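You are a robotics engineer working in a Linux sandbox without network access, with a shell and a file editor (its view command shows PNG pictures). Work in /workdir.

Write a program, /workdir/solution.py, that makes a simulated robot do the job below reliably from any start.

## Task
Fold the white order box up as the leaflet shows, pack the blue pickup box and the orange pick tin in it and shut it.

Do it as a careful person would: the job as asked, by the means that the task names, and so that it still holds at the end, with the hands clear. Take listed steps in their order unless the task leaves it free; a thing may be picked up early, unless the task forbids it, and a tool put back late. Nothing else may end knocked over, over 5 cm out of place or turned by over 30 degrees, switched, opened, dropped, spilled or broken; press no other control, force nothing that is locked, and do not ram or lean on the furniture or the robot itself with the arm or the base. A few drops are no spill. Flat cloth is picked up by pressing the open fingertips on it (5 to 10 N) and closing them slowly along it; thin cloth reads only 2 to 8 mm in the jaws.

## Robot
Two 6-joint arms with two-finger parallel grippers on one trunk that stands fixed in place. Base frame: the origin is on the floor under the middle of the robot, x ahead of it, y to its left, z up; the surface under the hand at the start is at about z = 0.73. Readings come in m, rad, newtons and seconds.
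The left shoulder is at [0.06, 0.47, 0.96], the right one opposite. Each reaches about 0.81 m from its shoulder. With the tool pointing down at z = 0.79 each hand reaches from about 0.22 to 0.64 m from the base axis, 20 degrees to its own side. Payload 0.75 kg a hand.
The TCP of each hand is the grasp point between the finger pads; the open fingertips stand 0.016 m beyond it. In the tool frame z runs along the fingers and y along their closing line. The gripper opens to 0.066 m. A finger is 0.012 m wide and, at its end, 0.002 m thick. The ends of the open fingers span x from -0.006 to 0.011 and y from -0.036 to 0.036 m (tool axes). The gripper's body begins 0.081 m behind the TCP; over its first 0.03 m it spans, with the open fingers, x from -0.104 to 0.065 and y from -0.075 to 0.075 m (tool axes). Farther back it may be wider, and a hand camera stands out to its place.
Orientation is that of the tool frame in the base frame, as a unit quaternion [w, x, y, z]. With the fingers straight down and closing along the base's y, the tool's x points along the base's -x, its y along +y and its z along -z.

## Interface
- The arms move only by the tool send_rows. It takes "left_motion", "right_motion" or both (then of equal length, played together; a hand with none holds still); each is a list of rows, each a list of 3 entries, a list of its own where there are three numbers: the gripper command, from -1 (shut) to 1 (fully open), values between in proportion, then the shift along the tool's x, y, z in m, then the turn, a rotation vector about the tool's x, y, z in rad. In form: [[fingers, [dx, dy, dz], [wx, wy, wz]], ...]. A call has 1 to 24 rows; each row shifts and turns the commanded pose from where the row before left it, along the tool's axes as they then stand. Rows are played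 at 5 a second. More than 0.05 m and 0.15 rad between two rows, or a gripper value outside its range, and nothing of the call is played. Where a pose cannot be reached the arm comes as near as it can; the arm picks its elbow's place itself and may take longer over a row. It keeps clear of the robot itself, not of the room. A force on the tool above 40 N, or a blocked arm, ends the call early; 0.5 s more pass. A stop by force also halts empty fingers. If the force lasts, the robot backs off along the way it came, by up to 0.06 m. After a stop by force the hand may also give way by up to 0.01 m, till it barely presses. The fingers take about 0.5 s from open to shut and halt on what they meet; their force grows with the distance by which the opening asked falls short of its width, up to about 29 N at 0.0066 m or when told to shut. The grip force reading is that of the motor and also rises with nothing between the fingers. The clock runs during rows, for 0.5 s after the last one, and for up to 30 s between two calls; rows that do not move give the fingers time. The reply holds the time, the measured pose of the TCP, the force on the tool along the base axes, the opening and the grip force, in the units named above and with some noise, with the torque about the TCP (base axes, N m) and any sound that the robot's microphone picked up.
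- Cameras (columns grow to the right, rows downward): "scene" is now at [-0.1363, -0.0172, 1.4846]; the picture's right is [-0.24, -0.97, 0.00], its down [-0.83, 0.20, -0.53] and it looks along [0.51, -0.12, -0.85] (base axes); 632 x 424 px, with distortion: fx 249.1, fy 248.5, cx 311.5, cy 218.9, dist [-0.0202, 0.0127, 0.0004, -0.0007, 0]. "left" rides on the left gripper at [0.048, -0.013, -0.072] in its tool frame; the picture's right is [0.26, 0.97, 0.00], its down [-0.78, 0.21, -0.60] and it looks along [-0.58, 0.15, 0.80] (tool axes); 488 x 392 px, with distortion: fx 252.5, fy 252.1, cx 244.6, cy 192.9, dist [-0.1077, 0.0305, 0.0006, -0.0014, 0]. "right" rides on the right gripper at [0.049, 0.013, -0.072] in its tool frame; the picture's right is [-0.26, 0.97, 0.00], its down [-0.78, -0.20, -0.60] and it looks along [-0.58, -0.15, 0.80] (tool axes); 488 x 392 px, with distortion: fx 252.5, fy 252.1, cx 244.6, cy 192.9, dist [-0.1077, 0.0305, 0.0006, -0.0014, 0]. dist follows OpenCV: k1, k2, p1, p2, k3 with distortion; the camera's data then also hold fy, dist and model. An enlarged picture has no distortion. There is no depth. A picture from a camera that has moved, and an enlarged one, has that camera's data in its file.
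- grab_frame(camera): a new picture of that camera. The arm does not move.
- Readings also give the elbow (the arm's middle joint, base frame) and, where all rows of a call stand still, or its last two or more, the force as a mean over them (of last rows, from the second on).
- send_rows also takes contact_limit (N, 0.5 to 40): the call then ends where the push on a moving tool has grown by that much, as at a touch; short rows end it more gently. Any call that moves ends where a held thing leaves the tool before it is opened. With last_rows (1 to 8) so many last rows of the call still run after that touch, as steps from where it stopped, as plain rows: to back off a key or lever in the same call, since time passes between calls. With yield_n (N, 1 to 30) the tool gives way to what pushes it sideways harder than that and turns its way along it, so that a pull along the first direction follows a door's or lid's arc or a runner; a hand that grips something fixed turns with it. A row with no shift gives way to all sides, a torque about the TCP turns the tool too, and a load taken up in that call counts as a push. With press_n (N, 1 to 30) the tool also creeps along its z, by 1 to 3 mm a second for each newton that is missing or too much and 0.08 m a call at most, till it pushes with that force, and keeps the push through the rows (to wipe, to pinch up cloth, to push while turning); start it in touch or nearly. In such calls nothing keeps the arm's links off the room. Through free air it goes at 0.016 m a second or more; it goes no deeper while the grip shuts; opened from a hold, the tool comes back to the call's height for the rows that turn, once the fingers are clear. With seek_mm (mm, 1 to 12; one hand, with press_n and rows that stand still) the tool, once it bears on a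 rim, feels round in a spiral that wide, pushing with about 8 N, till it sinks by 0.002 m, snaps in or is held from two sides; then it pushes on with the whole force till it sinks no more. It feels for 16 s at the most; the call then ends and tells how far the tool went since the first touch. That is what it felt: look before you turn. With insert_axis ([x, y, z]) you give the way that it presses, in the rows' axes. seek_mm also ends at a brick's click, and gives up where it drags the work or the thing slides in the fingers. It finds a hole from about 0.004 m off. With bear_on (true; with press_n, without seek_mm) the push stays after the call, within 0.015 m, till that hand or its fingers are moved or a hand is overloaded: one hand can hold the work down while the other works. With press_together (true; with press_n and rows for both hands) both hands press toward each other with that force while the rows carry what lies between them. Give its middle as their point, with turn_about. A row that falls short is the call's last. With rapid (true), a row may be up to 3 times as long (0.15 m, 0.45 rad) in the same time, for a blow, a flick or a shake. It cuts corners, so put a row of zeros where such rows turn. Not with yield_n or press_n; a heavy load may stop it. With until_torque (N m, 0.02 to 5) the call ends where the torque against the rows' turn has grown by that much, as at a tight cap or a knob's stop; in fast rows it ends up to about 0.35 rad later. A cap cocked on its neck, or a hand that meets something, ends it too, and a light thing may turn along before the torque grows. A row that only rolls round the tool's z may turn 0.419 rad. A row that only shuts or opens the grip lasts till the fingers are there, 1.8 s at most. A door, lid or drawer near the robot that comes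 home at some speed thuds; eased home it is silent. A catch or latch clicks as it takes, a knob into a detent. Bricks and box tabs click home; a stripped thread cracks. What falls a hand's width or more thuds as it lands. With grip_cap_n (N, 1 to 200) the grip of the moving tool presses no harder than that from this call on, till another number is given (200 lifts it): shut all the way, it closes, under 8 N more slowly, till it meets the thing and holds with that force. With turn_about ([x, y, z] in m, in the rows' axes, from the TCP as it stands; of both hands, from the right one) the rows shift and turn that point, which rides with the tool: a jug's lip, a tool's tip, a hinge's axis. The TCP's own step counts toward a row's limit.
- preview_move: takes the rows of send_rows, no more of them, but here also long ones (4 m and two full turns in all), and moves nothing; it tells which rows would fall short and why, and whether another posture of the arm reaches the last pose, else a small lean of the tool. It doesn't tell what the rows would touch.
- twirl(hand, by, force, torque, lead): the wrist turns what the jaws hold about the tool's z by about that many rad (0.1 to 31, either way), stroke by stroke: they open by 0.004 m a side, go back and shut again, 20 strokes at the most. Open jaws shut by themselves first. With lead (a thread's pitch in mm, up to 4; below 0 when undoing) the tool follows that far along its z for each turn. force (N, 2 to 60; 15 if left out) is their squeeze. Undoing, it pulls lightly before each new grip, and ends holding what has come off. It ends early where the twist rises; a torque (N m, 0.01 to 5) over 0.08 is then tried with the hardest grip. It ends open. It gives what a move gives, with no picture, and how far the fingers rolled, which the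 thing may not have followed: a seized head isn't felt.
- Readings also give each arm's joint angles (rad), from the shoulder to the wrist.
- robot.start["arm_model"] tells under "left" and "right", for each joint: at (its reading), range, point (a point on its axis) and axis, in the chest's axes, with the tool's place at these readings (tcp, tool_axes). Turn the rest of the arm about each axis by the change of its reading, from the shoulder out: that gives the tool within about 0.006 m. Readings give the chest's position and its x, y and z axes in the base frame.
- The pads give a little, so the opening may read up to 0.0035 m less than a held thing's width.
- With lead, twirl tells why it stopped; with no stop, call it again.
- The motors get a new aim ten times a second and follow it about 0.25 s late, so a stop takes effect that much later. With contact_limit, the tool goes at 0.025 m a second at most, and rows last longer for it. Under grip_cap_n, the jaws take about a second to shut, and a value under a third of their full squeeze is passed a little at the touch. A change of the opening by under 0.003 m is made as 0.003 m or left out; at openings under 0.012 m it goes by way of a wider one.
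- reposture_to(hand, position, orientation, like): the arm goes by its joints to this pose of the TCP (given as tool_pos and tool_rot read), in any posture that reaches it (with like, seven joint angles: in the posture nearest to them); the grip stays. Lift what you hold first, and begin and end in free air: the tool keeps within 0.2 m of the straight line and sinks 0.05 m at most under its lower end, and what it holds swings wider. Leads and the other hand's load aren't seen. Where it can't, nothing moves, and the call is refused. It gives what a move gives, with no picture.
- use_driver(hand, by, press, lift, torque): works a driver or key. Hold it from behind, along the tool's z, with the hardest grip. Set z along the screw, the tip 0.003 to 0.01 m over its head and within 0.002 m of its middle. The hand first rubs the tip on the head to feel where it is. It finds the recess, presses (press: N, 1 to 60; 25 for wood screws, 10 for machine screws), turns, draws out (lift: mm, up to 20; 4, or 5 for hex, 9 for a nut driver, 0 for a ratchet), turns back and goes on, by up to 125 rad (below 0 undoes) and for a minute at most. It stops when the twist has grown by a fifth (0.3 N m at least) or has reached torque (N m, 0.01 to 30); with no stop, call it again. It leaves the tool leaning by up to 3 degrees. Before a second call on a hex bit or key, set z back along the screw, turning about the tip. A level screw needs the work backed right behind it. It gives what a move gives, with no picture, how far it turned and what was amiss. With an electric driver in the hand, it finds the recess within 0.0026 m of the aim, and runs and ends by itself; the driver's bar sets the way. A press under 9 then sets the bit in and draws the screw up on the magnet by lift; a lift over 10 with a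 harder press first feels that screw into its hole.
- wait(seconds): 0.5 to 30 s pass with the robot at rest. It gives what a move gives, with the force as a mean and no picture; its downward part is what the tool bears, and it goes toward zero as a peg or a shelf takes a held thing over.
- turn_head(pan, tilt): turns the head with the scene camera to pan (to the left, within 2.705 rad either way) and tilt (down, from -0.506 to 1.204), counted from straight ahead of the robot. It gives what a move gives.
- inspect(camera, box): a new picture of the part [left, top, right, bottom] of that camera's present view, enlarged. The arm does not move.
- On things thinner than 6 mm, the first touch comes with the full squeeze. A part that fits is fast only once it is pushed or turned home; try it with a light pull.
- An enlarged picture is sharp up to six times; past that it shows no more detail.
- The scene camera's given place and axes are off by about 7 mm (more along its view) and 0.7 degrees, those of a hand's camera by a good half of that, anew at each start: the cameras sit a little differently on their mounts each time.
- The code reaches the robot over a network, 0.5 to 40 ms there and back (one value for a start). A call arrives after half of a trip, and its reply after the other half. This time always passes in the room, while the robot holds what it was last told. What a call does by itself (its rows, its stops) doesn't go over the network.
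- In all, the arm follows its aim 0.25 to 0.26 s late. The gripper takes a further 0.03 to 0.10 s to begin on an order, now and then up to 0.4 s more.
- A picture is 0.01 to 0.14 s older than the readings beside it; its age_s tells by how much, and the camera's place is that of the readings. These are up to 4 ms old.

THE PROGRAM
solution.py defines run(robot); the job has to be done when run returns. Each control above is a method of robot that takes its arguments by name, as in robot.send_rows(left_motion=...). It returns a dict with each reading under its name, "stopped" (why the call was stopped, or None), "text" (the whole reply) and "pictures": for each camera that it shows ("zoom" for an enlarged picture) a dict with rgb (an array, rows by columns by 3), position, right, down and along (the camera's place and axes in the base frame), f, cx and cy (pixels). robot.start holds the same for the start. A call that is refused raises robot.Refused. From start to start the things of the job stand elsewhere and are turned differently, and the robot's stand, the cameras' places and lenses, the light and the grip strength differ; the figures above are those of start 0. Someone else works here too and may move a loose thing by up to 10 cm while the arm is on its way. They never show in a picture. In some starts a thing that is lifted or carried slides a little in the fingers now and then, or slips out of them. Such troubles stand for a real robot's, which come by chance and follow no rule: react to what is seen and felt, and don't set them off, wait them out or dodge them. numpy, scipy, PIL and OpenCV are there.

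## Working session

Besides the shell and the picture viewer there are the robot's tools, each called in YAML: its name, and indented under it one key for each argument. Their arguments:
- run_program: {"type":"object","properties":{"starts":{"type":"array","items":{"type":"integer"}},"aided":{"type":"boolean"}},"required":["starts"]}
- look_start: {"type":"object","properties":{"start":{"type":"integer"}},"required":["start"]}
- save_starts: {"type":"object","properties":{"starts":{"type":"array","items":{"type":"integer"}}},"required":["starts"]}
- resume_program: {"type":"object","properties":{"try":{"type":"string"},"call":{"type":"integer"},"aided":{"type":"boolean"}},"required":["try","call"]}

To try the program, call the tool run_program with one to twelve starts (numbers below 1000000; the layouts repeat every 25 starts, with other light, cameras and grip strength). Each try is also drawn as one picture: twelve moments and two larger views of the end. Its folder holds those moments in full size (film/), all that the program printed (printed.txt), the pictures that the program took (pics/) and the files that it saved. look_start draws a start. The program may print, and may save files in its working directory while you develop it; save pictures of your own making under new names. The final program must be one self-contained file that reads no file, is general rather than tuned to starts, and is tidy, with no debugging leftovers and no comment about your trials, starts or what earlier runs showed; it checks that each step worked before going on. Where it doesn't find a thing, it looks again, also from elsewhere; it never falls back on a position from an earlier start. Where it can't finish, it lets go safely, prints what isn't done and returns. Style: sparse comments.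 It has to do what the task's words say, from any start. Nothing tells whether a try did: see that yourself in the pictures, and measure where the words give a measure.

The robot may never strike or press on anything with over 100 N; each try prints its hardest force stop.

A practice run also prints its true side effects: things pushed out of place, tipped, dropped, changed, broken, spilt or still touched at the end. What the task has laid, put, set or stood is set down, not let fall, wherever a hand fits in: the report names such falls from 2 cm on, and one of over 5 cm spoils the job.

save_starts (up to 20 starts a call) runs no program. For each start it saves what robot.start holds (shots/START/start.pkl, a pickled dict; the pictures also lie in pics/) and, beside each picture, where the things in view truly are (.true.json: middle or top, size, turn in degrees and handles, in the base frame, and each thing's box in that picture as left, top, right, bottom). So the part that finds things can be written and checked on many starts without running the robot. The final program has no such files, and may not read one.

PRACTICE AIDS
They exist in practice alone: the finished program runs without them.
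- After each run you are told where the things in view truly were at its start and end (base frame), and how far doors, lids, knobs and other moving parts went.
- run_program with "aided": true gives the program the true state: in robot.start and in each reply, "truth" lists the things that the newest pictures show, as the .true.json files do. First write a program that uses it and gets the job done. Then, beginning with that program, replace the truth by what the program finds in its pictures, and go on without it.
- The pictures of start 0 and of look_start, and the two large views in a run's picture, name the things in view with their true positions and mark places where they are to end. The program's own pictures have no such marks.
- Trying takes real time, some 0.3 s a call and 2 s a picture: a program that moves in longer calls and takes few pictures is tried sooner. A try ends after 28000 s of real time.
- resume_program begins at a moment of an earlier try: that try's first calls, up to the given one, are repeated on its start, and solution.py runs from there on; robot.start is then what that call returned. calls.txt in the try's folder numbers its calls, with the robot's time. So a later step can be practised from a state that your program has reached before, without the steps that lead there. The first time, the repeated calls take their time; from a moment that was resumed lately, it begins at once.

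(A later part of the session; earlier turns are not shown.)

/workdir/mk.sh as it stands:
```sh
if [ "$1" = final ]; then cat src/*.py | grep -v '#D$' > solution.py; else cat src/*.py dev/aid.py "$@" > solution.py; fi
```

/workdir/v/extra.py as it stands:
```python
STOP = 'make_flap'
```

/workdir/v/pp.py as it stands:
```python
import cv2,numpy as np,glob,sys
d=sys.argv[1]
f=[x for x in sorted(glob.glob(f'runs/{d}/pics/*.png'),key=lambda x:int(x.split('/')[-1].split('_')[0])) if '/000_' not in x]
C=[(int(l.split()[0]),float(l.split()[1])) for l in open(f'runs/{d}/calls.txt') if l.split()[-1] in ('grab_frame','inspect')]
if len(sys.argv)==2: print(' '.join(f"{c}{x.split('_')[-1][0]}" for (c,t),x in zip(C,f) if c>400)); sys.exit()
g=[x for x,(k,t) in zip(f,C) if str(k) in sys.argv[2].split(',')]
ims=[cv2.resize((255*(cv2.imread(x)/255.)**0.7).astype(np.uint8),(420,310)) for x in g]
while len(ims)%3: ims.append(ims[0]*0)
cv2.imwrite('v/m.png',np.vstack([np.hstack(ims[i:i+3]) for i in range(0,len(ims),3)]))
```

```bash
cd /workdir && cat src/c_see.py src/c_see2.py src/d_eyes.py
```

```text
class View:
    """A picture without distortion, its camera, and the pixels where the robot hides the view."""

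    def __init__(self, picture):
        self.K = np.array([[picture['f'], 0, picture['cx']], [0, picture.get('fy', picture['f']), picture['cy']], [0, 0, 1]])
        self.p = np.array(picture['position'], float)
        self.R = Rot.from_matrix(np.column_stack([picture[k] for k in ('right', 'down', 'along')])).as_matrix()
        rgb = np.ascontiguousarray(picture['rgb'])
        self.rgb = rgb if picture.get('dist') is None else cv2.undistort(rgb, self.K, np.array(picture['dist']))
        self.log = np.log(cv2.GaussianBlur(self.rgb.astype(np.float32), (0, 0), 0.7) + 8)
        self.size = self.rgb.shape[:2]
        self.hidden = np.zeros(self.size, np.uint8)

    def seen_from(self, p, R):
        view = copy.copy(self)
        view.p, view.R = p, R
        return view

    def nudged(self, by):
        return self.seen_from(self.p + by[:3], rotv(by[3:]) @ self.R)

    def project(self, P):
        d = (P - self.p) @ self.R
        return d[..., :2] / np.maximum(d[..., 2:], 0.01) * self.K[[0, 1], [0, 1]] + self.K[:2, 2], d[..., 2]

    def cover(self, mask, points):
        xy = np.clip(self.project(points)[0], -4000, 4000)
        return cv2.fillConvexPoly(mask, cv2.convexHull(np.int32(xy * 8)), 1, shift=3)


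def sample(image, xy, how=cv2.INTER_LINEAR, outside=0):
    xy = xy.astype(np.float32)
    return cv2.remap(image, xy[..., 0], xy[..., 1], how, borderValue=outside)


def draw(view, box):
    """Which panel each pixel shows and how near, the side of each panel that the camera sees, and the panels' axes."""
    R, t = folded = fold(box.angles)
    axes = box.B @ R
    facing = np.sign(np.einsum('ij,ij->i', view.p - box.c - t @ box.B.T * MM, axes[:, :, 2]))
    label, near = np.full(view.size, -1, np.int16), np.zeros(view.size, np.float32)
    for i, name in enumerate(NAMES):
        P = box.place(np.full(len(PANELS[name][3]), i), [(u, v, HALF * facing[i]) for u, v in PANELS[name][3]], folded)
        depth, ahead = (P - view.p) @ view.R[:, 2] - 0.02, []
        for a, b, da, db in zip(P, np.roll(P, -1, 0), depth, np.roll(depth, -1)):
            ahead += [a] * int(da > 0) + [a + (b - a) * da / (da - db) for _ in range(int(da * db < 0))]
        if len(ahead) < 3:
            continue
        xy = view.project(np.array(ahead))[0]
        (left, top), (right, bottom) = np.clip([xy.min(0) - 1, xy.max(0) + 2], 0, view.size[::-1]).astype(int)
        if right > left and bottom > top:
            part = np.s_[top:bottom, left:right]
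            inside = cv2.fillPoly(np.zeros(label[part].shape, np.uint8), [np.int32((xy - [left, top]) * 8)], 1, shift=3)
            plane = axes[i, :, 2] @ view.R @ np.linalg.inv(view.K) / (axes[i, :, 2] @ (P[0] - view.p) + 1e-9)
            nearness = np.minimum(plane[0] * np.arange(left, right) + (plane[1] * np.arange(top, bottom) + plane[2])[:, None], 1 / max(depth.min(), 0.001))
            front = (inside > 0) & (nearness > near[part])
            label[part][front], near[part][front] = i, nearness[front]
    return label, near, facing, axes


class Edges:
    """The box's edges that a view should show: free ones against the table, steps in shade, and the dark bands of cut edges."""

    def __init__(self, view, box):
        self.label, near, facing, axes = draw(view, box)
        folded, normals = fold(box.angles), axes[:, :, 2] * facing[:, None]
        sight = view.p - box.place(OWNER, POINTS, folded)
        band = np.einsum('ni,nij,nj->n', sight, axes[OWNER], np.cross(ALONG, Z)) / np.linalg.norm(sight, axis=1)
        band = CUT & (band > 0.6) & (view.p[2] - sight[:, 2] > TABLE + 0.012)
        points = POINTS + HALF * (facing[OWNER] * ~band)[:, None] * Z
        xy, depth = view.project(box.place(OWNER, points, folded))
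        along = view.project(box.place(OWNER, points + ALONG, folded))[0] - xy
        length = np.linalg.norm(along, axis=1) + 1e-9
        out = along[:, ::-1] * [1, -1] * -(facing[OWNER] / length)[:, None]
        pixel = depth / view.K[0, 0] / MM
        gap = np.maximum(2.5, 2.0 / pixel)

        def at(image, way, outside=0):
            return sample(image, (xy + out * (gap * way)[:, None])[:, None], cv2.INTER_NEAREST, outside)[:, 0]
        inner, outer, farther = (at(self.label, way, -2) for way in (-1, 1, 2.2))
        behind = 1 / np.maximum(at(near, 1), 1e-3) - depth
        bent = np.einsum('ij,ij->i', normals[OWNER], normals[outer]) < 0.8
        free = (outer == -1) & (farther == -1) & ~band
        keep = np.where(band, at(near, 0) * (depth - 0.008) < 1,
                        (inner == OWNER) & (free | (outer >= 0) & (behind > -0.004) & (bent | (behind > 0.012))))
        keep &= (depth > 0.03) & (length * pixel > 0.3) & (at(self.label, -2, -2) > -2) & (at(view.hidden, 0) == 0)
        self.view, self.owner, self.points, self.xy, self.out = view, OWNER[keep], points[keep], xy[keep], out[keep]
        ground = view.p - sight * ((view.p[2] - TABLE) / np.maximum(sight[:, 2:], 1e-6))
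        free &= (np.abs(ground[:, :2] - (0.44, 0.1)) < (0.24, 0.55)).all(1)
        self.free, self.band, self.pixel = free[keep], band[keep], pixel[keep]

    def contrast(self, steps):
        """How strong an edge there is so many pixels outside each point."""
        if not len(self.xy):
            return np.zeros((0, len(steps)))
        line, along = self.xy[:, None] + self.out[:, None] * steps[:, None], self.out[:, ::-1] * [1, -1]

        def tone(way):
            return sum(sample(self.view.log, line + (self.out * np.reshape(way, (-1, 1)) + along * b)[:, None]) for b in (-1.5, 0, 1.5)) / 3
        rise = tone(1) - tone(-1)
        strength = np.where(self.free[:, None], rise[..., 1] - 2 * rise[..., 0], np.abs(rise[..., 0]))
        if self.band.any():
            a, b, c = (tone(way * (1.2 + 1.8 / self.pixel))[..., 2] for way in (-1, 0, 1))
            strength = np.where(self.band[:, None], 0.4 * (np.minimum(a, c) + (a + c) / 2) - 0.8 * b, strength)
        return strength

    def search(self, reach):
        """Move each point to the likeliest edge within reach (pixels)."""
        steps = np.arange(-reach - 1, reach + 1.01, 0.5)
        strength = self.contrast(steps)
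        a, b, c = strength[:, :-2], strength[:, 1:-1], strength[:, 2:]
        merit = np.where((b >= a) & (b > c), np.tanh(b / 0.35) * np.exp(-0.5 * (steps[1:-1] / reach) ** 2), 0)
        k, rows = merit.argmax(1), np.arange(len(merit))
        a, b, c = a[rows, k], b[rows, k], c[rows, k]
        self.off = steps[k + 1] + np.clip(0.25 * (a - c) / np.minimum(a - 2 * b + c, -1e-6), -0.5, 0.5)
        self.found = self.xy + self.out * self.off[:, None]
        self.weight = np.clip((b - 0.05) / 0.2, 0, 1) * (merit[rows, k] > 0) * np.where(self.free | self.band, 1, 0.5)
        return self

    def miss(self, box, view, folded):
        return ((view.project(box.place(self.owner, self.points, folded))[0] - self.found) * self.out).sum(1)

    def share(self):
        worth = np.where(self.free | self.band, 1, 0.25)
        return float(worth[(self.weight > 0.2) & (np.abs(self.off) < 1.5)].sum() / max(worth.sum(), 30))

    def support(self):
        """For each point, from -1 to 1, whether the picture has an edge there."""
        strength = self.contrast(np.arange(-2, 2.1)).max(1, initial=0)
        return np.where(self.free | self.band, np.tanh((strength - 0.14) / 0.1), 0.5 * np.tanh((strength - 0.07) / 0.07))


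def fit(model, sigma, reaches):
    """Least squares on the edges. model(x) gives a box and its views; x is expected within sigma of zero."""
    def miss(x):
        box, views = model(x * sigma)
        folded = fold(box.angles)
        return np.concatenate([e.miss(box, view, folded) for e, view in zip(edges, views)])
    x, one = np.zeros(len(sigma)), np.eye(len(sigma))
    for reach in reaches:
        box, views = model(x * sigma)
        edges = [Edges(view, box).search(reach) for view in views]
        r, step = miss(x), 0 * x
        J = np.column_stack([(miss(x + d * 1e-3) - r) / 1e-3 for d in one])
        for _ in range(6):
            w = np.concatenate([e.weight for e in edges]) / (1 + ((r + J @ step) / (0.3 * reach)) ** 2) / reach ** 2
            step = -np.linalg.solve(J.T @ (J * w[:, None]) + one, J.T @ (w * r) + x)
        x = x + step
    return x * sigma, edges


def find_fingers(view):
    """How far a hand camera truly sits from its given place; the view is in the tool's frame and shows the open fingers."""
    down, lines = np.linspace(2, 26, 13)[:, None], []
    for s in (1, -1):
        for start, way, steps, off in (((0, 33, 0), X, np.linspace(-3.5, 3.5, 6)[:, None], Z), ((-4.82, 33, 0), (-0.351, 0.094, -1), down, -X),
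                                       ((4.82, 35.84, 0), (0.213, 0.395, -1), down, (1, 0.5, 0.6))):
            lines += [np.array([start + t * way, way, off]) * [1, s, 1] * MM for t in steps]
    P, along, off = np.transpose(lines, (1, 0, 2))
    xy = view.project(P)[0]
    out = (view.project(P + along)[0] - xy)[:, ::-1] * [1, -1]
    out *= np.sign(((view.project(P + off)[0] - xy) * out).sum(1, keepdims=True)) / np.linalg.norm(out, axis=1, keepdims=True)
    grey, best = cv2.GaussianBlur(view.rgb.astype(np.float32).mean(2), (0, 0), 0.7), np.zeros(3)
    for step, count, apart, image in ((1, 12, 2.5, np.log(grey + 8)), (0.25, 8, 1, grey / 300)):
        grid = best + np.array(list(itertools.product(np.arange(-count, count + 1), repeat=3))) * step * MM
        xy = view.project(P - grid[:, None])[0]
        best = grid[np.tanh(sample(image, xy + apart * out) - sample(image, xy - apart * out)).sum(1).argmax()]
    return best


class Item:
    """A thing to pack: a block, the height at which its paint begins, the hue that tells it from the ground, and its spot in the tray (mm)."""

    def __init__(self, name, size, bare, hue, spot):
        self.name, self.size, self.bare, self.hue, self.spot = name, np.array(size) * MM, bare * MM, np.float32(hue), spot

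    def across(self, view, places, gap):
        """The hue inside and outside the four sides of the outline; a place is the middle of the foot and the yaw."""
        angle, half = places[:, 3:] + np.arange(4) * np.pi / 2, np.resize(self.size[:2], 4)[:, None] / 2
        out = np.stack([np.cos(angle), np.sin(angle), 0 * angle], -1)
        middle = places[:, None, :3] + out * half
        middle[..., 2] += np.where(((view.p - middle) * out).sum(-1) < 0, self.size[2], self.bare)
        P = middle[:, :, None] + (np.cross(Z, out) * half[::-1])[:, :, None] * np.linspace(-0.7, 0.7, 5)[:, None]
        way = out[:, :, None] * (gap + view.project(P)[1][..., None] / view.K[0, 0])
        return np.array([sample(view.tint, view.project(P + t * way)[0].reshape(-1, 20, 2), outside=np.nan).reshape(-1, 4, 5) for t in (-2.5, -1, 1, 2.5)])

    def sharpness(self, views, places, gap):
        steps = [(b - c) / (np.maximum(np.abs(a - d), np.abs(b - c)) + 0.03) for a, b, c, d in (self.across(view, places, gap) for view in views)]
        sides = np.nan_to_num(steps).mean(3)
        return sides.max(0).mean(1) + sides.max(0).min(1) + sides.mean((0, 2))

    def proof(self, views, place):
        """The share of the ground round the outline, on its worst side, that has less of the hue than most of the rim within."""
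        sides = []
        for view in views:
            _, rim, *outer = self.across(view, place[None], 0.002)[:, 0]
            sides.append((np.array(outer) < np.percentile(np.nan_to_num(rim, nan=9), 25) - 0.025).mean((0, 2)))
        return (np.max(sides, 0).min() + np.max(sides, 0).mean()) / 2

    def find(self, views, middle, reach, taken=()):
        """The item's place within reach of the middle, or None; it isn't sought where other items are known to lie."""
        for view in views:
            view.tint = np.where(view.hidden, np.nan, view.log @ self.hue)
        xs, ys = (np.arange(m - r, m + r, 0.007) for m, r in zip(middle, np.resize(reach, 2)))
        layers = [np.array(list(itertools.product(xs, ys, [TABLE + 0.006], [yaw * DEG]))) for yaw in range(0, 180, 15)]
        places, scores = np.vstack(layers), np.concatenate([self.sharpness(views, layer, 0.005) for layer in layers])
        for other in taken:
            scores[np.linalg.norm(places[:, :2] - other[:2], axis=1) < 0.046] = -9
        steps, found = np.array(list(itertools.product((0, -1, 1), repeat=4))) * [1, 1, 1.5, 25], []
        for _ in range(16):
            place = places[scores.argmax()]
            scores[np.linalg.norm((places - place) * [1, 1, 0, 0.03], axis=1) < 0.02] = -9
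            for gap in (4, 4, 3, 3, 2, 2, 2, 1.5, 1.5, 1, 1, 0.5):
                near = place + steps * gap * MM / 2
                near[:, 2] = np.clip(near[:, 2], TABLE - 0.002, TABLE + 0.012)
                place = near[self.sharpness(views, near, gap * MM).argmax()]
            found.append(place)
        proofs = np.array([self.proof(views, place) for place in found])
        best = (proofs + 0.4 * self.sharpness(views, np.array(found), 0.001)).argmax()
        self.scores = np.sort(proofs[[np.linalg.norm(p[:2] - found[best][:2]) > 0.04 for p in found]])[-1:].round(2), proofs[best].round(2)  #D
        return found[best] if proofs[best] > 0.74 else None


GOODS = (Item('blue pickup box', (100, 52, 21), 0, (-0.5, 0, 0.5), (-28, -15)),
         Item('orange pick tin', (59, 41, 17), 13, (1, -1.35, 0.35), (38, -20)))


CELL = 0.004
PLAN = np.stack(np.meshgrid(np.arange(-0.1, 1.2, CELL), np.arange(-0.75, 0.95, CELL), TABLE, indexing='ij'), -1)[:, :, 0]
CUBE = np.array(list(itertools.product((-1, 1), repeat=3)))
# Hand poses over the blank for calibration: place (mm), lean along u and v, roll (degrees).
SURVEY = {'left': [(-100, 270, 130, -10, -30, -20), (60, 130, 70, 0, 30, -170), (-80, 100, 130, 40, -40, 100),
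                   (-160, 160, 110, 40, 15, -60), (-10, -190, 90, 10, -35, 40), (-60, -120, 50, -15, -25, 10)],
          'right': [(-60, -140, 70, 40, -35, 160), (-40, -190, 60, -5, 15, 80), (-70, -190, 80, 20, 40, 80),
                    (-110, -90, 50, -25, 40, 10), (-150, 60, 140, 20, 35, -50), (-160, -90, 90, 30, -10, 70)]}


def corners(box):
    return [box.place(np.full(len(panel[3]), i), np.pad(panel[3], ((0, 0), (0, 1)))) for i, panel in enumerate(PANELS.values())]


def warmth(view):
    """For each pixel: 1 where it is warmer and lighter than the table, -1 where it is like it, 0 where hidden."""
    tone = view.log[..., 0] - 0.88 * view.log[..., 1]
    xy = view.project(PLAN[95:190:2, 110:340:2])[0]
    table = sample(tone, xy)[sample(view.hidden, xy, cv2.INTER_NEAREST, 1) == 0]
    return np.tanh((tone - np.percentile(table, 15) - 0.1) / 0.04) * (view.hidden == 0)


def locate(view, box, turns, reach):
    """Where the box's shadow on the table, as the camera casts it, best matches what isn't table."""
    seen = sample(warmth(view), view.project(PLAN)[0]).astype(np.float32)
    best, home = (-np.inf,), np.round((box.c - PLAN[0, 0])[:2] / CELL).astype(int)
    count = int(reach / CELL)
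    seen = cv2.getRectSubPix(seen, (2 * (count + 130) + 1,) * 2, (int(home[1]), int(home[0])))
    for turn in turns:
        shadow = np.zeros((261, 261), np.uint8)
        for P in corners(Box(box.c, box.yaw + turn * DEG, box.angles)):
            P = view.p + (P - view.p) * (view.p[2] - TABLE) / (view.p[2] - P[:, 2:])
            cv2.fillPoly(shadow, [np.int32(((P - PLAN[tuple(home)])[:, 1::-1] / CELL + 130) * 8)], 1, shift=3)
        pattern = 2.0 * shadow - cv2.dilate(shadow, np.ones((11, 11))) - 0.75 * cv2.erode(shadow, np.ones((11, 11)))
        _, score, _, at = cv2.minMaxLoc(cv2.matchTemplate(seen, np.float32(pattern / np.abs(pattern).sum()), cv2.TM_CCORR))
        best = max(best, (score, turn, at))
    _, turn, at = best
    return Box(box.c[:2] + (np.array(at[::-1]) - count) * CELL, box.yaw + turn * DEG, box.angles)


def moved(box, by, names=()):
    return Box(box.c[:2] + by[:2], box.yaw + by[2], {**box.angles, **{name: box.angles[name] + a for name, a in zip(names, by[3:])}})


def track(views, was, changes, fixed, far):
    """Fit the box to the scene's view and those of the hands; the creases in changes should have moved to those angles, but may not have."""
    bare, old, expected = [np.minimum(warmth(view), 0) for view in views], was.angles, was.but(changes).angles

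    def merit(box, views):
        edges = [Edges(view, box) for view in views]
        return sum(e.support().sum() + table[e.label >= 0].sum() * np.median(np.r_[e.pixel, 1]) ** 2 / 40 for e, table in zip(edges, bare))

    def refine(box, reaches):
        loose = [name for name in NAMES[1:] if name not in fixed and (name in changes or box.angles[name] > 2)]

        def model(x):
            return moved(box, x, loose), views[:1] + [view.nudged(by) for view, by in zip(views[1:], x[3 + len(loose):].reshape(-1, 6))]
        sigma = [0.01, 0.01, 0.05] + [5 if name in changes else 2 for name in loose] + ([0.002] * 3 + [0.005] * 3) * len(views[1:])
        return model(fit(model, np.array(sigma), reaches)[0])

    def unbend(box, seen):
        """Try other angles for the creases that have moved or don't match."""
        edges = [Edges(view, box) for view in seen]
        owner, support = np.concatenate([e.owner for e in edges]), np.concatenate([e.support() for e in edges])
        for name in NAMES[1:]:
            if name not in fixed and (name in changes or len(views) > 2 and support[owner == NAMES.index(name)].sum() < -3):
                hinged = name in ('back wall', 'lid')
                angles = np.r_[box.angles[name], 0:max(old[name], expected[name], 0 if hinged else 92) + 20:3 if hinged else 6]
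                box = max((box.but({name: a}) for a in angles), key=lambda b: merit(b, seen) - min(abs(b.angles[name] - expected[name]), 40) / 8)
        if 'lid' in changes:
            back, lid = box.angles['back wall'], box.angles['lid']
            box = max((box.bent(back + d, lid - d * k) for d in range(-36, 37, 4) for k in (1.05, 1.25) if -5 <= back + d < 95), key=lambda b: merit(b, seen))
        return box

    def search(guess):
        found = locate(views[0], guess, np.arange(-48, 49, 3) if far else np.arange(-12, 13, 2), 0.2 if far else 0.045)
        box, seen = max((refine(start, (10, 7, 4)) for start in (found, guess)), key=lambda fitted: merit(*fitted))
        between = [box.but({name: old[name] + (angle - old[name]) * t for name, angle in changes.items()}) for t in np.linspace(1, 0, 9)]
        box = max([box] + between, key=lambda box: merit(box, seen))
        for _ in range(3):
            before = box
            box, seen = refine(unbend(box, seen), (7, 5, 3, 2))
            if all(abs(box.angles[name] - before.angles[name]) < 5 for name in NAMES):
                break
        return box, seen
    guesses = [was.but(changes)] + [was] * int(len(views) > 2 and any(abs(expected[name] - old[name]) > 15 for name in changes))
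    box, seen = max(map(search, guesses), key=lambda fitted: merit(*fitted))
    return box, [Edges(view, box).search(2).share() for view in seen]


class Camera:
    """A hand's camera: its given and its true place in the tool's frame."""

    def __init__(self, arm, picture):
        view, self.arm = View(picture), arm
        self.given = self.true = view.seen_from(arm.R.T @ (view.p - arm.tip), arm.R.T @ view.R)

    def shoot(self, robot):
        """A view, and the joints' readings for it."""
        view = View(robot.grab_frame(camera=self.arm.name)['pictures'][self.arm.name])
        R = view.R @ self.given.R.T
        return view, self.arm.ik(view.p - R @ self.given.p, R)[0]

    def learn(self, views):
        """Find the fingers, which stay put in these views."""
        still = copy.copy(self.given)
        still.rgb = np.max([view.rgb for view in views], 0)
        grey = still.rgb.mean(2)
        still.hidden = cv2.dilate(np.uint8(grey < 0.5 * np.percentile(grey, 70)), np.ones((15, 15)))
        self.true = still.seen_from(still.p + find_fingers(still), still.R)

    def turned(self, by):
        return self.true.seen_from(rotv(by) @ self.true.p, rotv(by) @ self.true.R)

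    def placed(self, view, q, by=np.zeros(9)):
        p, R = self.arm.chain(q + self.arm.offset + by[:6])[:2]
        true = self.turned(by[6:])
        view = view.seen_from(p + R @ true.p, R @ true.R)
        view.hidden = true.hidden
        return view


class Eyes(Motion):
    def __init__(self, robot):
        super().__init__(robot)
        self.scene, self.fix = View(robot.start['pictures']['scene']), np.zeros(6)
        self.cameras = {arm: Camera(arm, robot.start['pictures'][arm.name]) for arm in self.arms}
        self.fixed, self.calibrated = (), False

    def mask(self, view):
        view.cover(view.hidden, np.array([(x, y, 0.835) for x in (-0.3, 0.197) for y in (-0.7, 0.7)]))
        for arm in self.arms:
            joints = arm.chain(arm.q)[3]
            fingers = [np.array([(x, s * (arm.opening / 2 + y), z) for xs, ys, z in (((-0.009, 0.009), (-0.004, 0.007), 0.004), ((-0.028, 0.028), (-0.002, 0.034), -0.06), ((-0.028, 0.028), (-0.002, 0.034), -0.1))
                                 for x in xs for y in ys]) for s in (1, -1)]
            parts = [np.vstack([joints[i] + CUBE * r, joints[k] + CUBE * r]) for i, k, r in ((1, 2, 0.05), (2, 4, 0.033))]
            for part in parts + [arm.tip + points @ arm.R.T for points in (*fingers, HULL[:16] * 1.08, np.vstack([HULL[:8], HULL[16:]]) * 1.08)]:
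                view.cover(view.hidden, part)
        return view

    def zoom(self, points, margin=0.06):
        """An enlarged view of the scene round these points."""
        xy = self.scene.project((points[:, None] + CUBE * margin * [1, 1, 0]).reshape(-1, 3))[0]
        size = np.array(self.scene.size[::-1])
        half = np.array([3, 2]) * int(np.clip(np.ceil((np.ptp(xy, axis=0) / [6, 4]).max()), 18, size[0] // 6))
        middle = np.clip((xy.min(0) + xy.max(0)) // 2, half, size - half).astype(int)
        reply = self.robot.inspect(camera='scene', box=np.r_[middle - half, middle + half].tolist())
        return self.mask(View(reply['pictures']['zoom']).nudged(self.fix))

    def look(self, changes=None):
        """Bring the model of the box up to date; parked hands look too. A box that has been moved is sought farther off."""
        def seek(about, turn=0, far=False):
            guess = Box(about.c, about.yaw + turn * DEG, self.box.angles)
            views = [self.zoom(np.vstack(corners(guess) + corners(guess.but(changes))), 0.18 if far else 0.05)] + hands
            box, shares = track(views, guess, changes, self.fixed if self.calibrated else NAMES, far)
            self.views, self.shares = views, [round(share, 1) for share in shares]  #D
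            strays = [abs(box.angles[name] - np.median([b.angles[name] for b in (box, guess, guess.but(changes))])) for name in ('back wall', 'lid')]
            return (shares[0] + np.mean(shares)) / 2 - 0.004 * sum(max(0, stray - 15) for stray in strays), box
        changes, hands = changes or {}, [self.shoot(arm) for arm in self.arms if self.calibrated and arm.parked()]
        best = seek(self.box)
        for turn in (0, 80, -80):
            if best[0] < (0.5 if turn else 0.58):
                best = max(best, seek(seek(self.box, turn, True)[1]), key=lambda found: found[0])
        if best[0] < 0.42:
            raise Failed('the order box was lost from sight')
        self.box = best[1]
        return self.box

    def find_blank(self):
        """Find the flat box; its known size also tells roughly where the scene camera sits."""
        def nudge(x):
            return x[3:9] + x[9] * np.r_[self.scene.R[:, 2], 0, 0, 0]
        for pan in (0, 0.5, -0.5, None):
            view = self.zoom(np.array([[0.15, -0.3, TABLE], [0.7, 0.6, TABLE]]))
            box = locate(view, Box((0.42, 0.1), 0), range(-180, 180, 4), 0.3)
            sigma = np.array([0.04, 0.04, 0.1] + [0.004] * 3 + [0.008] * 3 + [0.025])
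            x, (edges,) = fit(lambda x: (moved(box, x), [view.nudged(nudge(x))]), sigma, (20, 14, 10, 6, 4, 3))
            if edges.share() > 0.5:
                self.fix = self.fix + nudge(x)
                return moved(box, x)
            if pan is not None:
                self.take(self.robot.turn_head(pan=pan, tilt=0.95))
                self.scene = View(self.robot.grab_frame(camera='scene')['pictures']['scene'])
        raise Failed('the flat order box was not found')

    def shoot(self, arm):
        return self.cameras[arm].placed(*self.cameras[arm].shoot(self.robot))

    def find(self, item, taken):
        """Look for an item from the head, and then through the right hand's camera from over the table."""
        arm, shots = self.right, []
        for spot in (None, (0.36, -0.29), self.box.at(-20, -70)[:2], (0.52, -0.27), (0.3, -0.18), (0.52, -0.12), (0.4, -0.4)):
            if spot is not None:
                self.travel(arm, arm.finger(np.r_[spot, TABLE + 0.14]).but(w=JAWS))
            shots.append(self.shoot(arm))
            views = [self.zoom(np.array([[0.25, -0.45, TABLE], [0.7, 0.2, TABLE]]))] + shots[-2:]
            place = item.find(views, (0.48, -0.15), (0.3, 0.45), taken)
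            self.keep('goods', (views, item.name, place))  #D
            if place is not None:
                return place
        raise Failed(f'the {item.name} was not found')

    def calibrate(self):
        """Find the joints' offsets and the cameras' true places from pictures of the flat blank."""
        box = self.box
        shots, scenes = [], [self.zoom(np.vstack(corners(box)))]
        for arm, camera in self.cameras.items():
            for u, v, z, a, b, roll in SURVEY[arm.name]:
                self.travel(arm, Pose(box.at(u, v, z), box.B @ frame([np.tan(a * DEG), np.tan(b * DEG), -1], [-sin(roll), cos(roll), 0])))
                shots.append((arm, *camera.shoot(self.robot)))
            self.park(arm)
            shots.append((arm, *camera.shoot(self.robot)))
            camera.learn([view for owner, view, _ in shots if owner is arm])
        scenes.append(self.zoom(np.vstack(corners(box))))
        own = {self.left: np.s_[9:18], self.right: np.s_[18:]}

        def model(x):
            return moved(box, x), [self.cameras[arm].placed(view, q, x[own[arm]]) for arm, view, q in shots] + [scene.nudged(x[3:9]) for scene in scenes]
        sigma = np.array([0.02, 0.02, 0.04] + [0.007, 0.007, 0.007, 0.012, 0.012, 0.012] + [0.02, 0.01, 0.01, 0.04, 0.03, 0.04, 0.003, 0.003, 0.003] * 2)
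        x, edges = fit(model, sigma, (40, 28, 20, 14, 10, 7, 5, 4, 3))
        self.keep('cal', (shots, scenes, box, [c.true for c in self.cameras.values()]))  #D
        self.say('cal', round(min(e.share() for e in edges), 1))  #D
        if np.median([e.share() for e in edges]) < 0.4 or min(e.share() for e in edges[-2:]) < 0.5:
            raise Failed('the pictures of the blank do not agree')
        self.fix, self.calibrated = self.fix + x[3:9], True
        for arm, camera in self.cameras.items():
            arm.correct(x[own[arm]][:6])
            camera.true = camera.turned(x[own[arm]][6:])
        self.box = moved(box, x)
```

```bash
cd /workdir && cat runs/093_start101/printed.txt | tail -40 | cut -c1-220; python v/pp.py 093_start101 639,684,729,732,733,734
```

```text
[5] found329 39 33 ;
[16] 446 111 24 ;
[25] 442 115 14 ; cal 0.6 w66/66;
[83] calibrated445 118 14 ;
[88] 445 118 14 ;
[99] 440 118 13 ; engaged 50 [49, 1] w0/52; pried RS33 w0/52;
[119] 440 118 13 RS8; engaged 48 [47, 0] w51/0; pried LS31 w50/0;
[143] 440 119 13 LS6; engaged 46 [47, 0] w37/0; swept RS135 w35/0;
[177] 436 119 16 RS67;
[188] 437 118 13 ; engaged 48 [47, 1] w0/38; swept LS119 w0/36;
[220] 450 120 18 LS58;
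[231] 440 117 13 ; swept LS140 w0/36;
[259] 442 118 13 LS72;
[270] 410 108 2 ;
[281] 401 107 -1 ; half RBE64 RS80 -3 w60/0; round RBE168 w16/0;
[302] 401 108 -1 RBE87;
[313] 397 109 -2 ; half LBE69 LS84 -2 w60/0; round LBE168 w14/0;
[334] 397 110 -2 LBE90; half RFE56 RS80 -2 w0/60; round RFE169 w0/16;
[355] 397 110 -2 RFE91; half LFE61 LS87 2 w0/60; round LFE166 w0/16;
[376] 398 109 -2 LFE89; tipped LS92 FW42 w3/0;
[398] 400 102 -6 LS90 FW16; over FW90 WT62 IW13 w3/57; down FW90 WT97 IW57 LFE90 RFE90 w3/33; vice FW90 WT70 IW110 w3/9;   heard: click, click
 press 2 WT81 [92.0, -1.0, 45.0] w0/9; loose WT82 w0/14;
[460] 411 98 -8 ; gripped ? L-1 LF0 w2/8; A BW90 L20 LF1 w2/9; B ? L99 LF-15 3 8 w2/9;
[516] 344 15 -87 BW41 L50;[0.5, 0.7, 0.7]
[537] 332 8 -90 BW41 L49;[0.5, 0.6, 0.7] taken BW44 L54 LLW0 w2/64; in [0, -1] [1, 1] w2/30; pinched RLW1 w2/2; rolled BW45 L52 LLW137 w2/2; (left the tool) w25/2; in [-1, 1] [0, 0] w9/2; pinched LLW172 w5/2;
[628] 331 11 -92 BW42 L50 LLW99 !RLW1+10; taken BW43 L54 RLW-1 w64/2; in [2, -2] [-2, -1] w8/2; pinched LLW113 w0/2; in [2, -1] [-1, -1] w9/2; pinched LLW114 w0/2;Step broken off: a wing was not pinched flat
  at 731 ['fold_wing:1282', '__enter__:141', 'held:1265', 'wrap:1257']

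[745] 354 37 -107 BW42 L52 LLW99 RLW3 !RLW-1+4;
[768] 331 12 -90 BW41 L50;[0.5, 0.6, 0.7] taken BW43 L54 RLW2 w66/2; in [10, -10] [-18, -14] w32/2; pinched LLW110 w32/2; in [1, -1] [-2, -3] w9/2; pinched LLW171 w8/2; rolled BW40 L56 RLW133 w9/2; in [13, 11] [-13, 14] 
[985] 336 18 -89 BW42 L51 LLW106 RLW102;  at 985 ['begin:1606']
Not done: flap, packing, shutting (stop)
```

View /workdir/v/m.png

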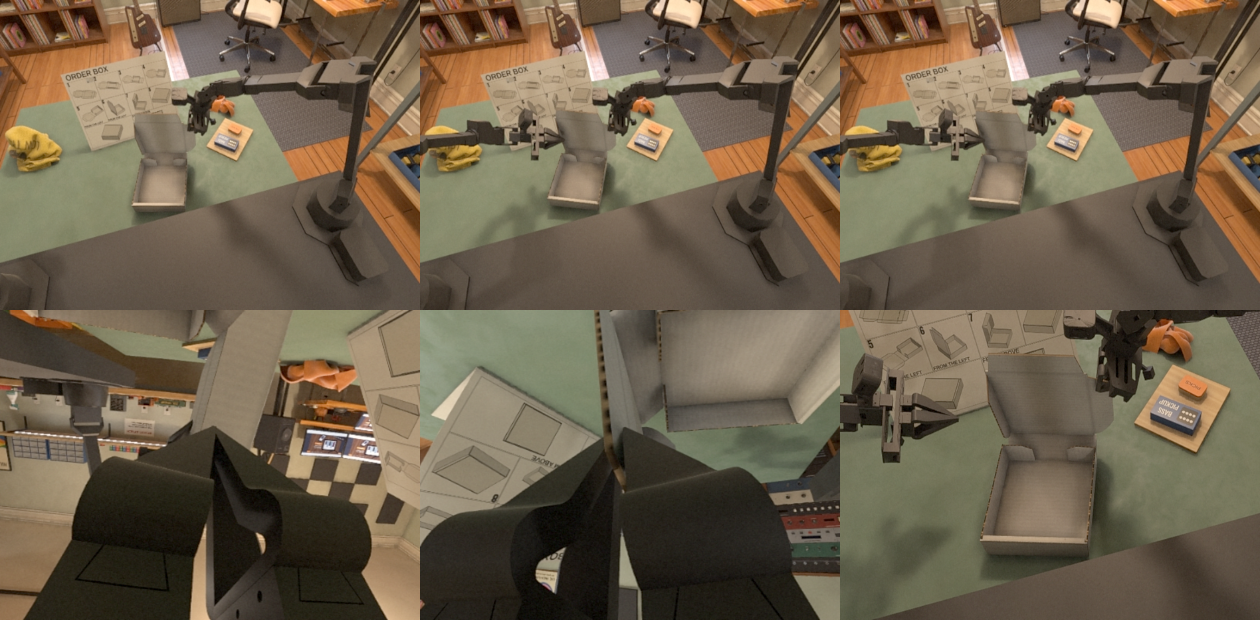

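```bash
cd /workdir && for d in runs/08[5-8]_start* runs/093_start*; do echo -n "$d: "; grep -o "pinched [LR]LW[-0-9]* w[0-9]*/[0-9]*" $d/printed.txt | sed 's/pinched //' | tr '\n' ';' ; echo; done | cut -c1-260; sed -n '636,690p' runs/093_start101/calls.txt | cut -c1-140 | awk 'NR%3==1'
```

```text
runs/085_start0: 
runs/085_start12: 
runs/085_start16: 
runs/085_start18: 
runs/085_start19: 
runs/085_start21: 
runs/085_start23: 
runs/085_start24: 
runs/085_start5: 
runs/085_start8: 
runs/086_start0: RLW1 w2/2;LLW172 w5/2;LLW170 w8/2;RLW172 w6/6;RLW172 w2/8;
runs/086_start12: RLW1 w2/2;LLW172 w8/2;LLW172 w7/2;RLW172 w7/5;RLW172 w2/8;
runs/086_start16: RLW1 w2/2;LLW172 w6/2;LLW172 w7/2;RLW172 w7/5;RLW172 w2/7;
runs/086_start18: RLW1 w2/2;LLW172 w6/2;LLW172 w7/2;RLW172 w7/4;RLW172 w2/6;
runs/086_start19: RLW1 w2/2;LLW172 w6/2;LLW172 w7/2;RLW169 w7/8;RLW172 w2/7;
runs/086_start21: RLW1 w2/2;LLW172 w5/2;LLW172 w7/2;RLW172 w7/6;RLW172 w2/7;
runs/086_start23: RLW1 w2/2;LLW165 w8/2;LLW172 w6/2;RLW172 w6/5;RLW172 w2/7;
runs/086_start24: RLW1 w2/2;LLW172 w6/2;LLW172 w6/2;RLW172 w6/7;RLW172 w2/7;
runs/086_start5: RLW1 w2/2;LLW172 w4/2;LLW169 w8/2;RLW66 w6/0;RLW172 w6/6;RLW172 w2/7;
runs/086_start8: RLW0 w2/2;LLW169 w8/2;LLW172 w6/2;RLW172 w6/6;RLW172 w2/7;
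runs/087_start21: RLW1 w2/2;LLW172 w5/2;LLW172 w6/2;RLW172 w6/5;RLW172 w2/6;
runs/087_start23: RLW1 w2/2;LLW172 w5/2;LLW172 w6/2;RLW172 w5/6;RLW172 w2/7;
runs/087_start51: RLW1 w2/2;LLW172 w6/2;LLW172 w6/2;RLW172 w6/5;RLW172 w2/7;
runs/087_start52: RLW1 w2/2;LLW172 w6/2;LLW172 w7/2;RLW172 w7/5;RLW172 w2/8;
runs/087_start53: RLW1 w2/2;LLW172 w6/2;LLW172 w7/2;RLW68 w7/0;RLW172 w6/6;RLW172 w2/7;
runs/087_start54: RLW1 w2/2;LLW172 w6/2;LLW172 w7/2;RLW172 w7/5;RLW172 w2/7;
runs/087_start59: RLW1 w2/2;LLW172 w6/2;LLW172 w6/2;RLW170 w6/9;RLW172 w2/7;
runs/087_start61: RLW0 w2/2;LLW172 w5/2;LLW172 w7/2;RLW86 w7/34;RLW172 w6/6;RLW172 w2/8;
runs/087_start64: RLW1 w2/2;LLW172 w5/2;LLW172 w6/2;RLW167 w6/8;RLW172 w2/7;
runs/087_start65: RLW1 w2/2;LLW172 w5/2;LLW172 w6/2;RLW172 w6/6;RLW172 w2/7;
runs/087_start70: RLW1 w2/2;LLW172 w6/2;LLW172 w6/2;RLW172 w7/6;RLW172 w2/7;
runs/087_start72: RLW1 w2/2;LLW172 w6/2;LLW172 w7/2;RLW169 w7/8;RLW172 w2/7;
runs/088_start55: 
runs/088_start56: 
runs/088_start57: 
runs/088_start60: 
runs/088_start63: 
runs/088_start67: 
runs/088_start69: 
runs/088_start76: 
runs/088_start84: 
runs/088_start86: 
runs/088_start90: 
runs/088_start97: 
runs/093_start101: RLW1 w2/2;LLW172 w5/2;LLW113 w0/2;LLW114 w0/2;LLW110 w32/2;LLW171 w8/2;RLW68 w7/0;RLW172 w6/5;
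runs/093_start104: RLW1 w2/2;LLW172 w5/2;LLW172 w6/2;RLW172 w6/6;
runs/093_start109: RLW1 w2/2;LLW172 w5/2;LLW172 w6/2;RLW172 w6/6;
636 739.8 s send_rows
639 740.5 s grab_frame
642 744.9 s preview_move
645 746.8 s send_rows
648 747.5 s preview_move
651 749.0 s send_rows
654 749.8 s preview_move
657 751.2 s send_rows
660 752.2 s preview_move
663 753.6 s send_rows
666 754.4 s preview_move
669 755.8 s send_rows
672 756.6 s preview_move
675 759.0 s send_rows
678 759.8 s preview_move
681 762.5 s send_rows
684 763.2 s grab_frame
687 764.4 s preview_move
690 766.6 s send_rows
```

```bash
cd /workdir && for d in runs/08[67]_start* runs/093_start*; do echo -n "$d: "; tr '\n' ' ' < $d/printed.txt | grep -o "over FW[^;]*;\|down FW[^;]*;\|vice FW[^;]*;\|press [0-9] [^;]*;\|loose WT[^;]*;\|heard: [a-z, ]*" | sed 's/ w[0-9]*\/[0-9]*//; s/LFE[0-9]* RFE[0-9]*//' | tr '\n' ' ' ; echo; done | cut -c1-240
```

```text
runs/086_start0: over FW90 WT63 IW14; down FW90 WT98 IW59 ; vice FW90 WT70 IW110; heard: click, click  press  
runs/086_start12: over FW90 WT64 IW14; down FW90 WT98 IW56 ; vice FW90 WT70 IW110; heard: click, click  press  
runs/086_start16: over FW91 WT66 IW14; down FW90 WT98 IW56 ; vice FW90 WT70 IW110; heard: click, click  press  
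runs/086_start18: over FW90 WT61 IW14; down FW90 WT98 IW54 ; vice FW90 WT70 IW110; heard: click, click  press  
runs/086_start19: over FW90 WT64 IW14; down FW89 WT97 IW60 ; vice FW90 WT70 IW110; heard: click, click  press  
runs/086_start21: over FW90 WT61 IW14; down FW90 WT97 IW55 ; vice FW90 WT70 IW110; heard: click, click  press  
runs/086_start23: over FW91 WT64 IW14; down FW90 WT97 IW57 ; vice FW90 WT70 IW111; heard: click, click  press  
runs/086_start24: over FW90 WT62 IW14; down FW89 WT74 IW81 ; vice FW90 WT69 IW111; press 0 WT74 [92.0, -1.0, 45.0]; heard: click, click   
runs/086_start5: over FW91 WT64 IW14; down FW90 WT98 IW60 ; vice FW90 WT70 IW110; heard: click, click  press  
runs/086_start8: over FW90 WT65 IW14; down FW90 WT97 IW56 ; vice FW90 WT70 IW110; heard: click, click  press  
runs/087_start21: over FW90 WT59 IW14; down FW89 WT73 IW81 ; vice FW90 WT68 IW112; press 0 WT71 [91.0, 0.0, 41.0]; heard: click, click   
runs/087_start23: over FW91 WT66 IW14; down FW90 WT97 IW60 ; vice FW90 WT70 IW110; press 0 WT76 [93.0, -0.0, 45.0]; heard: click, click   
runs/087_start51: over FW90 WT66 IW14; down FW90 WT97 IW60 ; vice FW90 WT69 IW111; heard: click, click  press  
runs/087_start52: over FW91 WT65 IW14; down FW90 WT98 IW58 ; vice FW90 WT69 IW111; heard: click, click  press  
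runs/087_start53: over FW91 WT64 IW14; down FW90 WT97 IW60 ; vice FW90 WT70 IW110; heard: click, click  press  
runs/087_start54: over FW90 WT63 IW13; down FW90 WT98 IW59 ; vice FW90 WT70 IW110; heard: click, click  press  
runs/087_start59: over FW91 WT64 IW14; down FW90 WT97 IW60 ; vice FW90 WT70 IW110; heard: click, click  press  
runs/087_start61: over FW90 WT65 IW14; down FW89 WT97 IW62 ; vice FW90 WT70 IW110; heard: click, click  press  
runs/087_start64: over FW91 WT64 IW14; down FW90 WT98 IW57 ; vice FW90 WT70 IW110; press 0 WT77 [90.0, 3.0, 47.0]; heard: click, click   
runs/087_start65: over FW90 WT63 IW14; down FW90 WT98 IW54 ; vice FW90 WT70 IW110; heard: click, click  press  
runs/087_start70: over FW91 WT64 IW14; down FW90 WT97 IW58 ; vice FW90 WT70 IW110; press 0 WT76 [94.0, 0.0, 47.0]; heard: click, click   
runs/087_start72: over FW90 WT60 IW14; down FW90 WT98 IW56 ; vice FW90 WT70 IW110; heard: click, click  press  
runs/093_start101: over FW90 WT62 IW13; down FW90 WT97 IW57 ; vice FW90 WT70 IW110; heard: click, click  press  loose WT82; 
runs/093_start104: over FW90 WT59 IW13; down FW89 WT75 IW81 ; vice FW90 WT69 IW111; press 0 WT80 [92.0, 1.0, 46.0]; heard: click, click  loose  
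runs/093_start109: over FW91 WT64 IW13; down FW90 WT97 IW59 ; vice FW90 WT70 IW110; heard: click, click  press  loose WT83; 
```

```bash
cd /workdir && grep -n "tipped\|over FW\|press\|loose" runs/093_start104/printed.txt | cut -c1-330; cat res.py; cat dev/aid.py | head -80
```

```text
17:[315] 400 108 -2 LFE90; tipped LS92 FW40 w3/0;
18:[337] 398 100 -6 LS90 FW14; over FW90 WT59 IW13 w3/57; down FW89 WT75 IW81 LFE90 RFE90 w3/33; vice FW90 WT69 IW111 w3/9; press 0 WT80 [92.0, 1.0, 46.0] w0/9;   heard: click, click
19: loose WT81 w0/14;
"""python res.py RUN_startS[:stage][,...] stage [stop] : build solution.py that resumes there; prints the call numbers"""
import sys,pickle,base64,zlib,os
st=[pickle.load(open(f'runs/{d.split(":")[0]}/state.pkl','rb'))[0][(d.split(':')+[sys.argv[2]])[1]] for d in sys.argv[1].split(',')]
open('v/extra.py','w').write(f"import base64, zlib\nRESUME = pickle.loads(zlib.decompress(base64.b64decode({base64.b64encode(zlib.compress(pickle.dumps(st)))!r})))\nSTOP = {(sys.argv[3:] or [None])[0]!r}\n")
os.system('sh mk.sh v/extra.py'); print('calls',[s['calls'] for s in st])


import pickle, time, traceback
np.set_printoptions(precision=3, suppress=True, linewidth=200)
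USE_TRUTH = False
RESUME = STOP = None
class Truth:
    def __init__(s, start):
        s.T = {}; s.fresh = set(); s.yaw = 0; s.c = None; s.add(start)
    def add(s, r):
        if 'truth' not in r: return
        T = {t['name'].replace('white order box ', ''): t for t in r['truth']}
        s.T.update(T); s.fresh = set(T)
        pts = [(T[k][f], uv) for k, f, uv in (('inside', 'top', (0, 0)), ('white order box', 'centre', (0, -1.7)), ('left side', 'pivot', (-91.5, -1.7)),
               ('right side', 'pivot', (91.5, -1.7)), ('front wall', 'pivot', (0, -98.3)), ('back wall', 'pivot', (0, 94.9))) if k in T]
        if not pts: return
        P, Q = np.array([p[:2] for p, _ in pts]), np.array([q for _, q in pts]) / 1000
        s.z = np.mean([p[2] for p, _ in pts]) + 0.0015
        yaws = [T[k]['yaw'] * DEG for k in ('inside', 'white order box') if k in T]
        a = yaws[0] if yaws else s.yaw
        if np.ptp(Q, axis=0).max() > 0.09:
            p, q = P - P.mean(0), Q - Q.mean(0)
            b = np.arctan2((q[:, 0] * p[:, 1] - q[:, 1] * p[:, 0]).sum(), (p * q).sum())
            a = b if not yaws or abs(a - b) < 0.6 * DEG else a
        s.yaw, s.c = a, np.r_[(P - Q @ rotv(Z * a)[:2, :2].T).mean(0), TABLE]
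    def box(s):
        return Box(s.c, s.yaw, {k: v['now'] for k, v in s.T.items() if 'now' in v})
class Spy:
    def __init__(s, robot, T): s.robot, s.T, s.start, s.Refused, s.calls, s.time = robot, T, robot.start, robot.Refused, 0, 0
    def __getattr__(s, k):
        def f(**kw):
            r = getattr(s.robot, k)(**kw); s.T.add(r); s.calls += 1; s.time = r.get('time_s', s.time)
            for l in r.get('text', '').splitlines():
                if 'heard' in l: print('  ', l[:80])
            return r
        return f
SHORT = {n: ''.join(w[0] for w in n.split()).upper() for n in NAMES}
def plain(x):
    if isinstance(x, View): return dict(kind='view', K=x.K, p=x.p, R=x.R, rgb=cv2.imencode('.jpg', x.rgb[..., ::-1], [cv2.IMWRITE_JPEG_QUALITY, 97, cv2.IMWRITE_JPEG_SAMPLING_FACTOR, cv2.IMWRITE_JPEG_SAMPLING_FACTOR_444])[1], hidden=cv2.imencode('.png', x.hidden)[1])
    if isinstance(x, Box): return dict(kind='box', c=x.c, yaw=x.yaw, angles=x.angles)
    if isinstance(x, Arm): return x.name
    return type(x)(map(plain, x)) if isinstance(x, (list, tuple)) else x
Plain = Job
class Job(Plain):
    def __init__(s, robot):
        s.T = Truth(robot.start); s.log = []; s.states = {}; s.moves = []; s.mock = type(robot).__name__ == 'Mock'; s.line = ''
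        spy = Spy(robot, s.T)
        if RESUME: spy.start = dict(spy.start, pictures={c: spy.grab_frame(camera=c)['pictures'][c] for c in ('scene', 'left', 'right')})
        if RESUME and 'left_tool_pos' not in spy.start: spy.start = {**spy.wait(seconds=0.5), 'pictures': spy.start['pictures']}
        super().__init__(spy)
    def keep(s, tag, data): s.log.append(plain((tag, data, s.T.box() if s.T.c is not None else None, set(s.T.fresh), dict(s.T.T))))
    def say(s, tag, *things):
        names = [t for t in things if isinstance(t, str) and t in PANELS]
        if names and s.T.c is not None: s.robot.grab_frame(camera='scene')
        t = [(f"{SHORT[t]}{s.T.T[t]['now']:.0f}" if t in s.T.fresh else '?') if isinstance(t, str) and t in PANELS else t for t in things]
        print(f' {tag}', *t, 'w%.0f/%.0f' % (s.left.opening * 1000, s.right.opening * 1000), end=';')
    def trace(s, e):
        print('  at', s.robot.calls, [f'{x.name}:{x.lineno}' for x in traceback.extract_tb(e.__traceback__)][1:])
        if not s.mock:
            for c in ('left', 'right'): s.robot.grab_frame(camera=c)
            if hasattr(s, 'box'): s.zoom(np.vstack(corners(s.box)))
    def take(s, reply):
        r = super().take(reply); f = [x for x in traceback.extract_stack() if x.name not in ('take', 'play', 'move', 'go', 'against', 'travel', 'both')][-1]
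        s.moves.append((s.robot.calls, f'{f.name}:{f.lineno}', reply.get('stopped'), [(a.tip, a.R, a.opening, a.squeeze, a.aim.p, a.aim.R, a.aim.w, a.push()) for a in s.arms], dict(vars(s.box)) if hasattr(s, 'box') else None))
        return r
    def begin(s, stage):
        global RESUME
        if isinstance(RESUME, list): RESUME = min(RESUME, key=lambda st: np.abs(st['arms'][0]['q'] - st['arms'][0]['offset'] - s.left.q).sum() + np.abs(st['arms'][1]['q'] - st['arms'][1]['offset'] - s.right.q).sum())
        if RESUME:
            if stage.__name__ != RESUME['stage']: return True
            s.restore(RESUME); RESUME = None
        s.states[stage.__name__] = s.state(stage.__name__)
        if stage.__name__ == STOP: raise Failed('stop')
    def restore(s, st):
        s.box = Box(*st['box']); s.fix, s.fixed, s.calibrated, s.gauge = st['fix'], st['fixed'] and (*ROLLED, 'left back ear', 'right back ear'), True, st['gauge']; s.robot.calls += st['calls']; s.T.T = st['T']; s.T.c, s.T.yaw = st['Tc']
        for a, v, (gp, gR, tp, tR, hid) in zip(s.arms, st['arms'], st['cameras']):
            vars(a).update({k: Pose(**x) if isinstance(x, dict) else x for k, x in v.items()})
            c = s.cameras[a]; c.given = c.given.seen_from(gp, gR); c.true = c.given.seen_from(tp, tR); c.true.hidden = hid
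        vars(s).update(st.get('more', {}))
    def state(s, stage):
```

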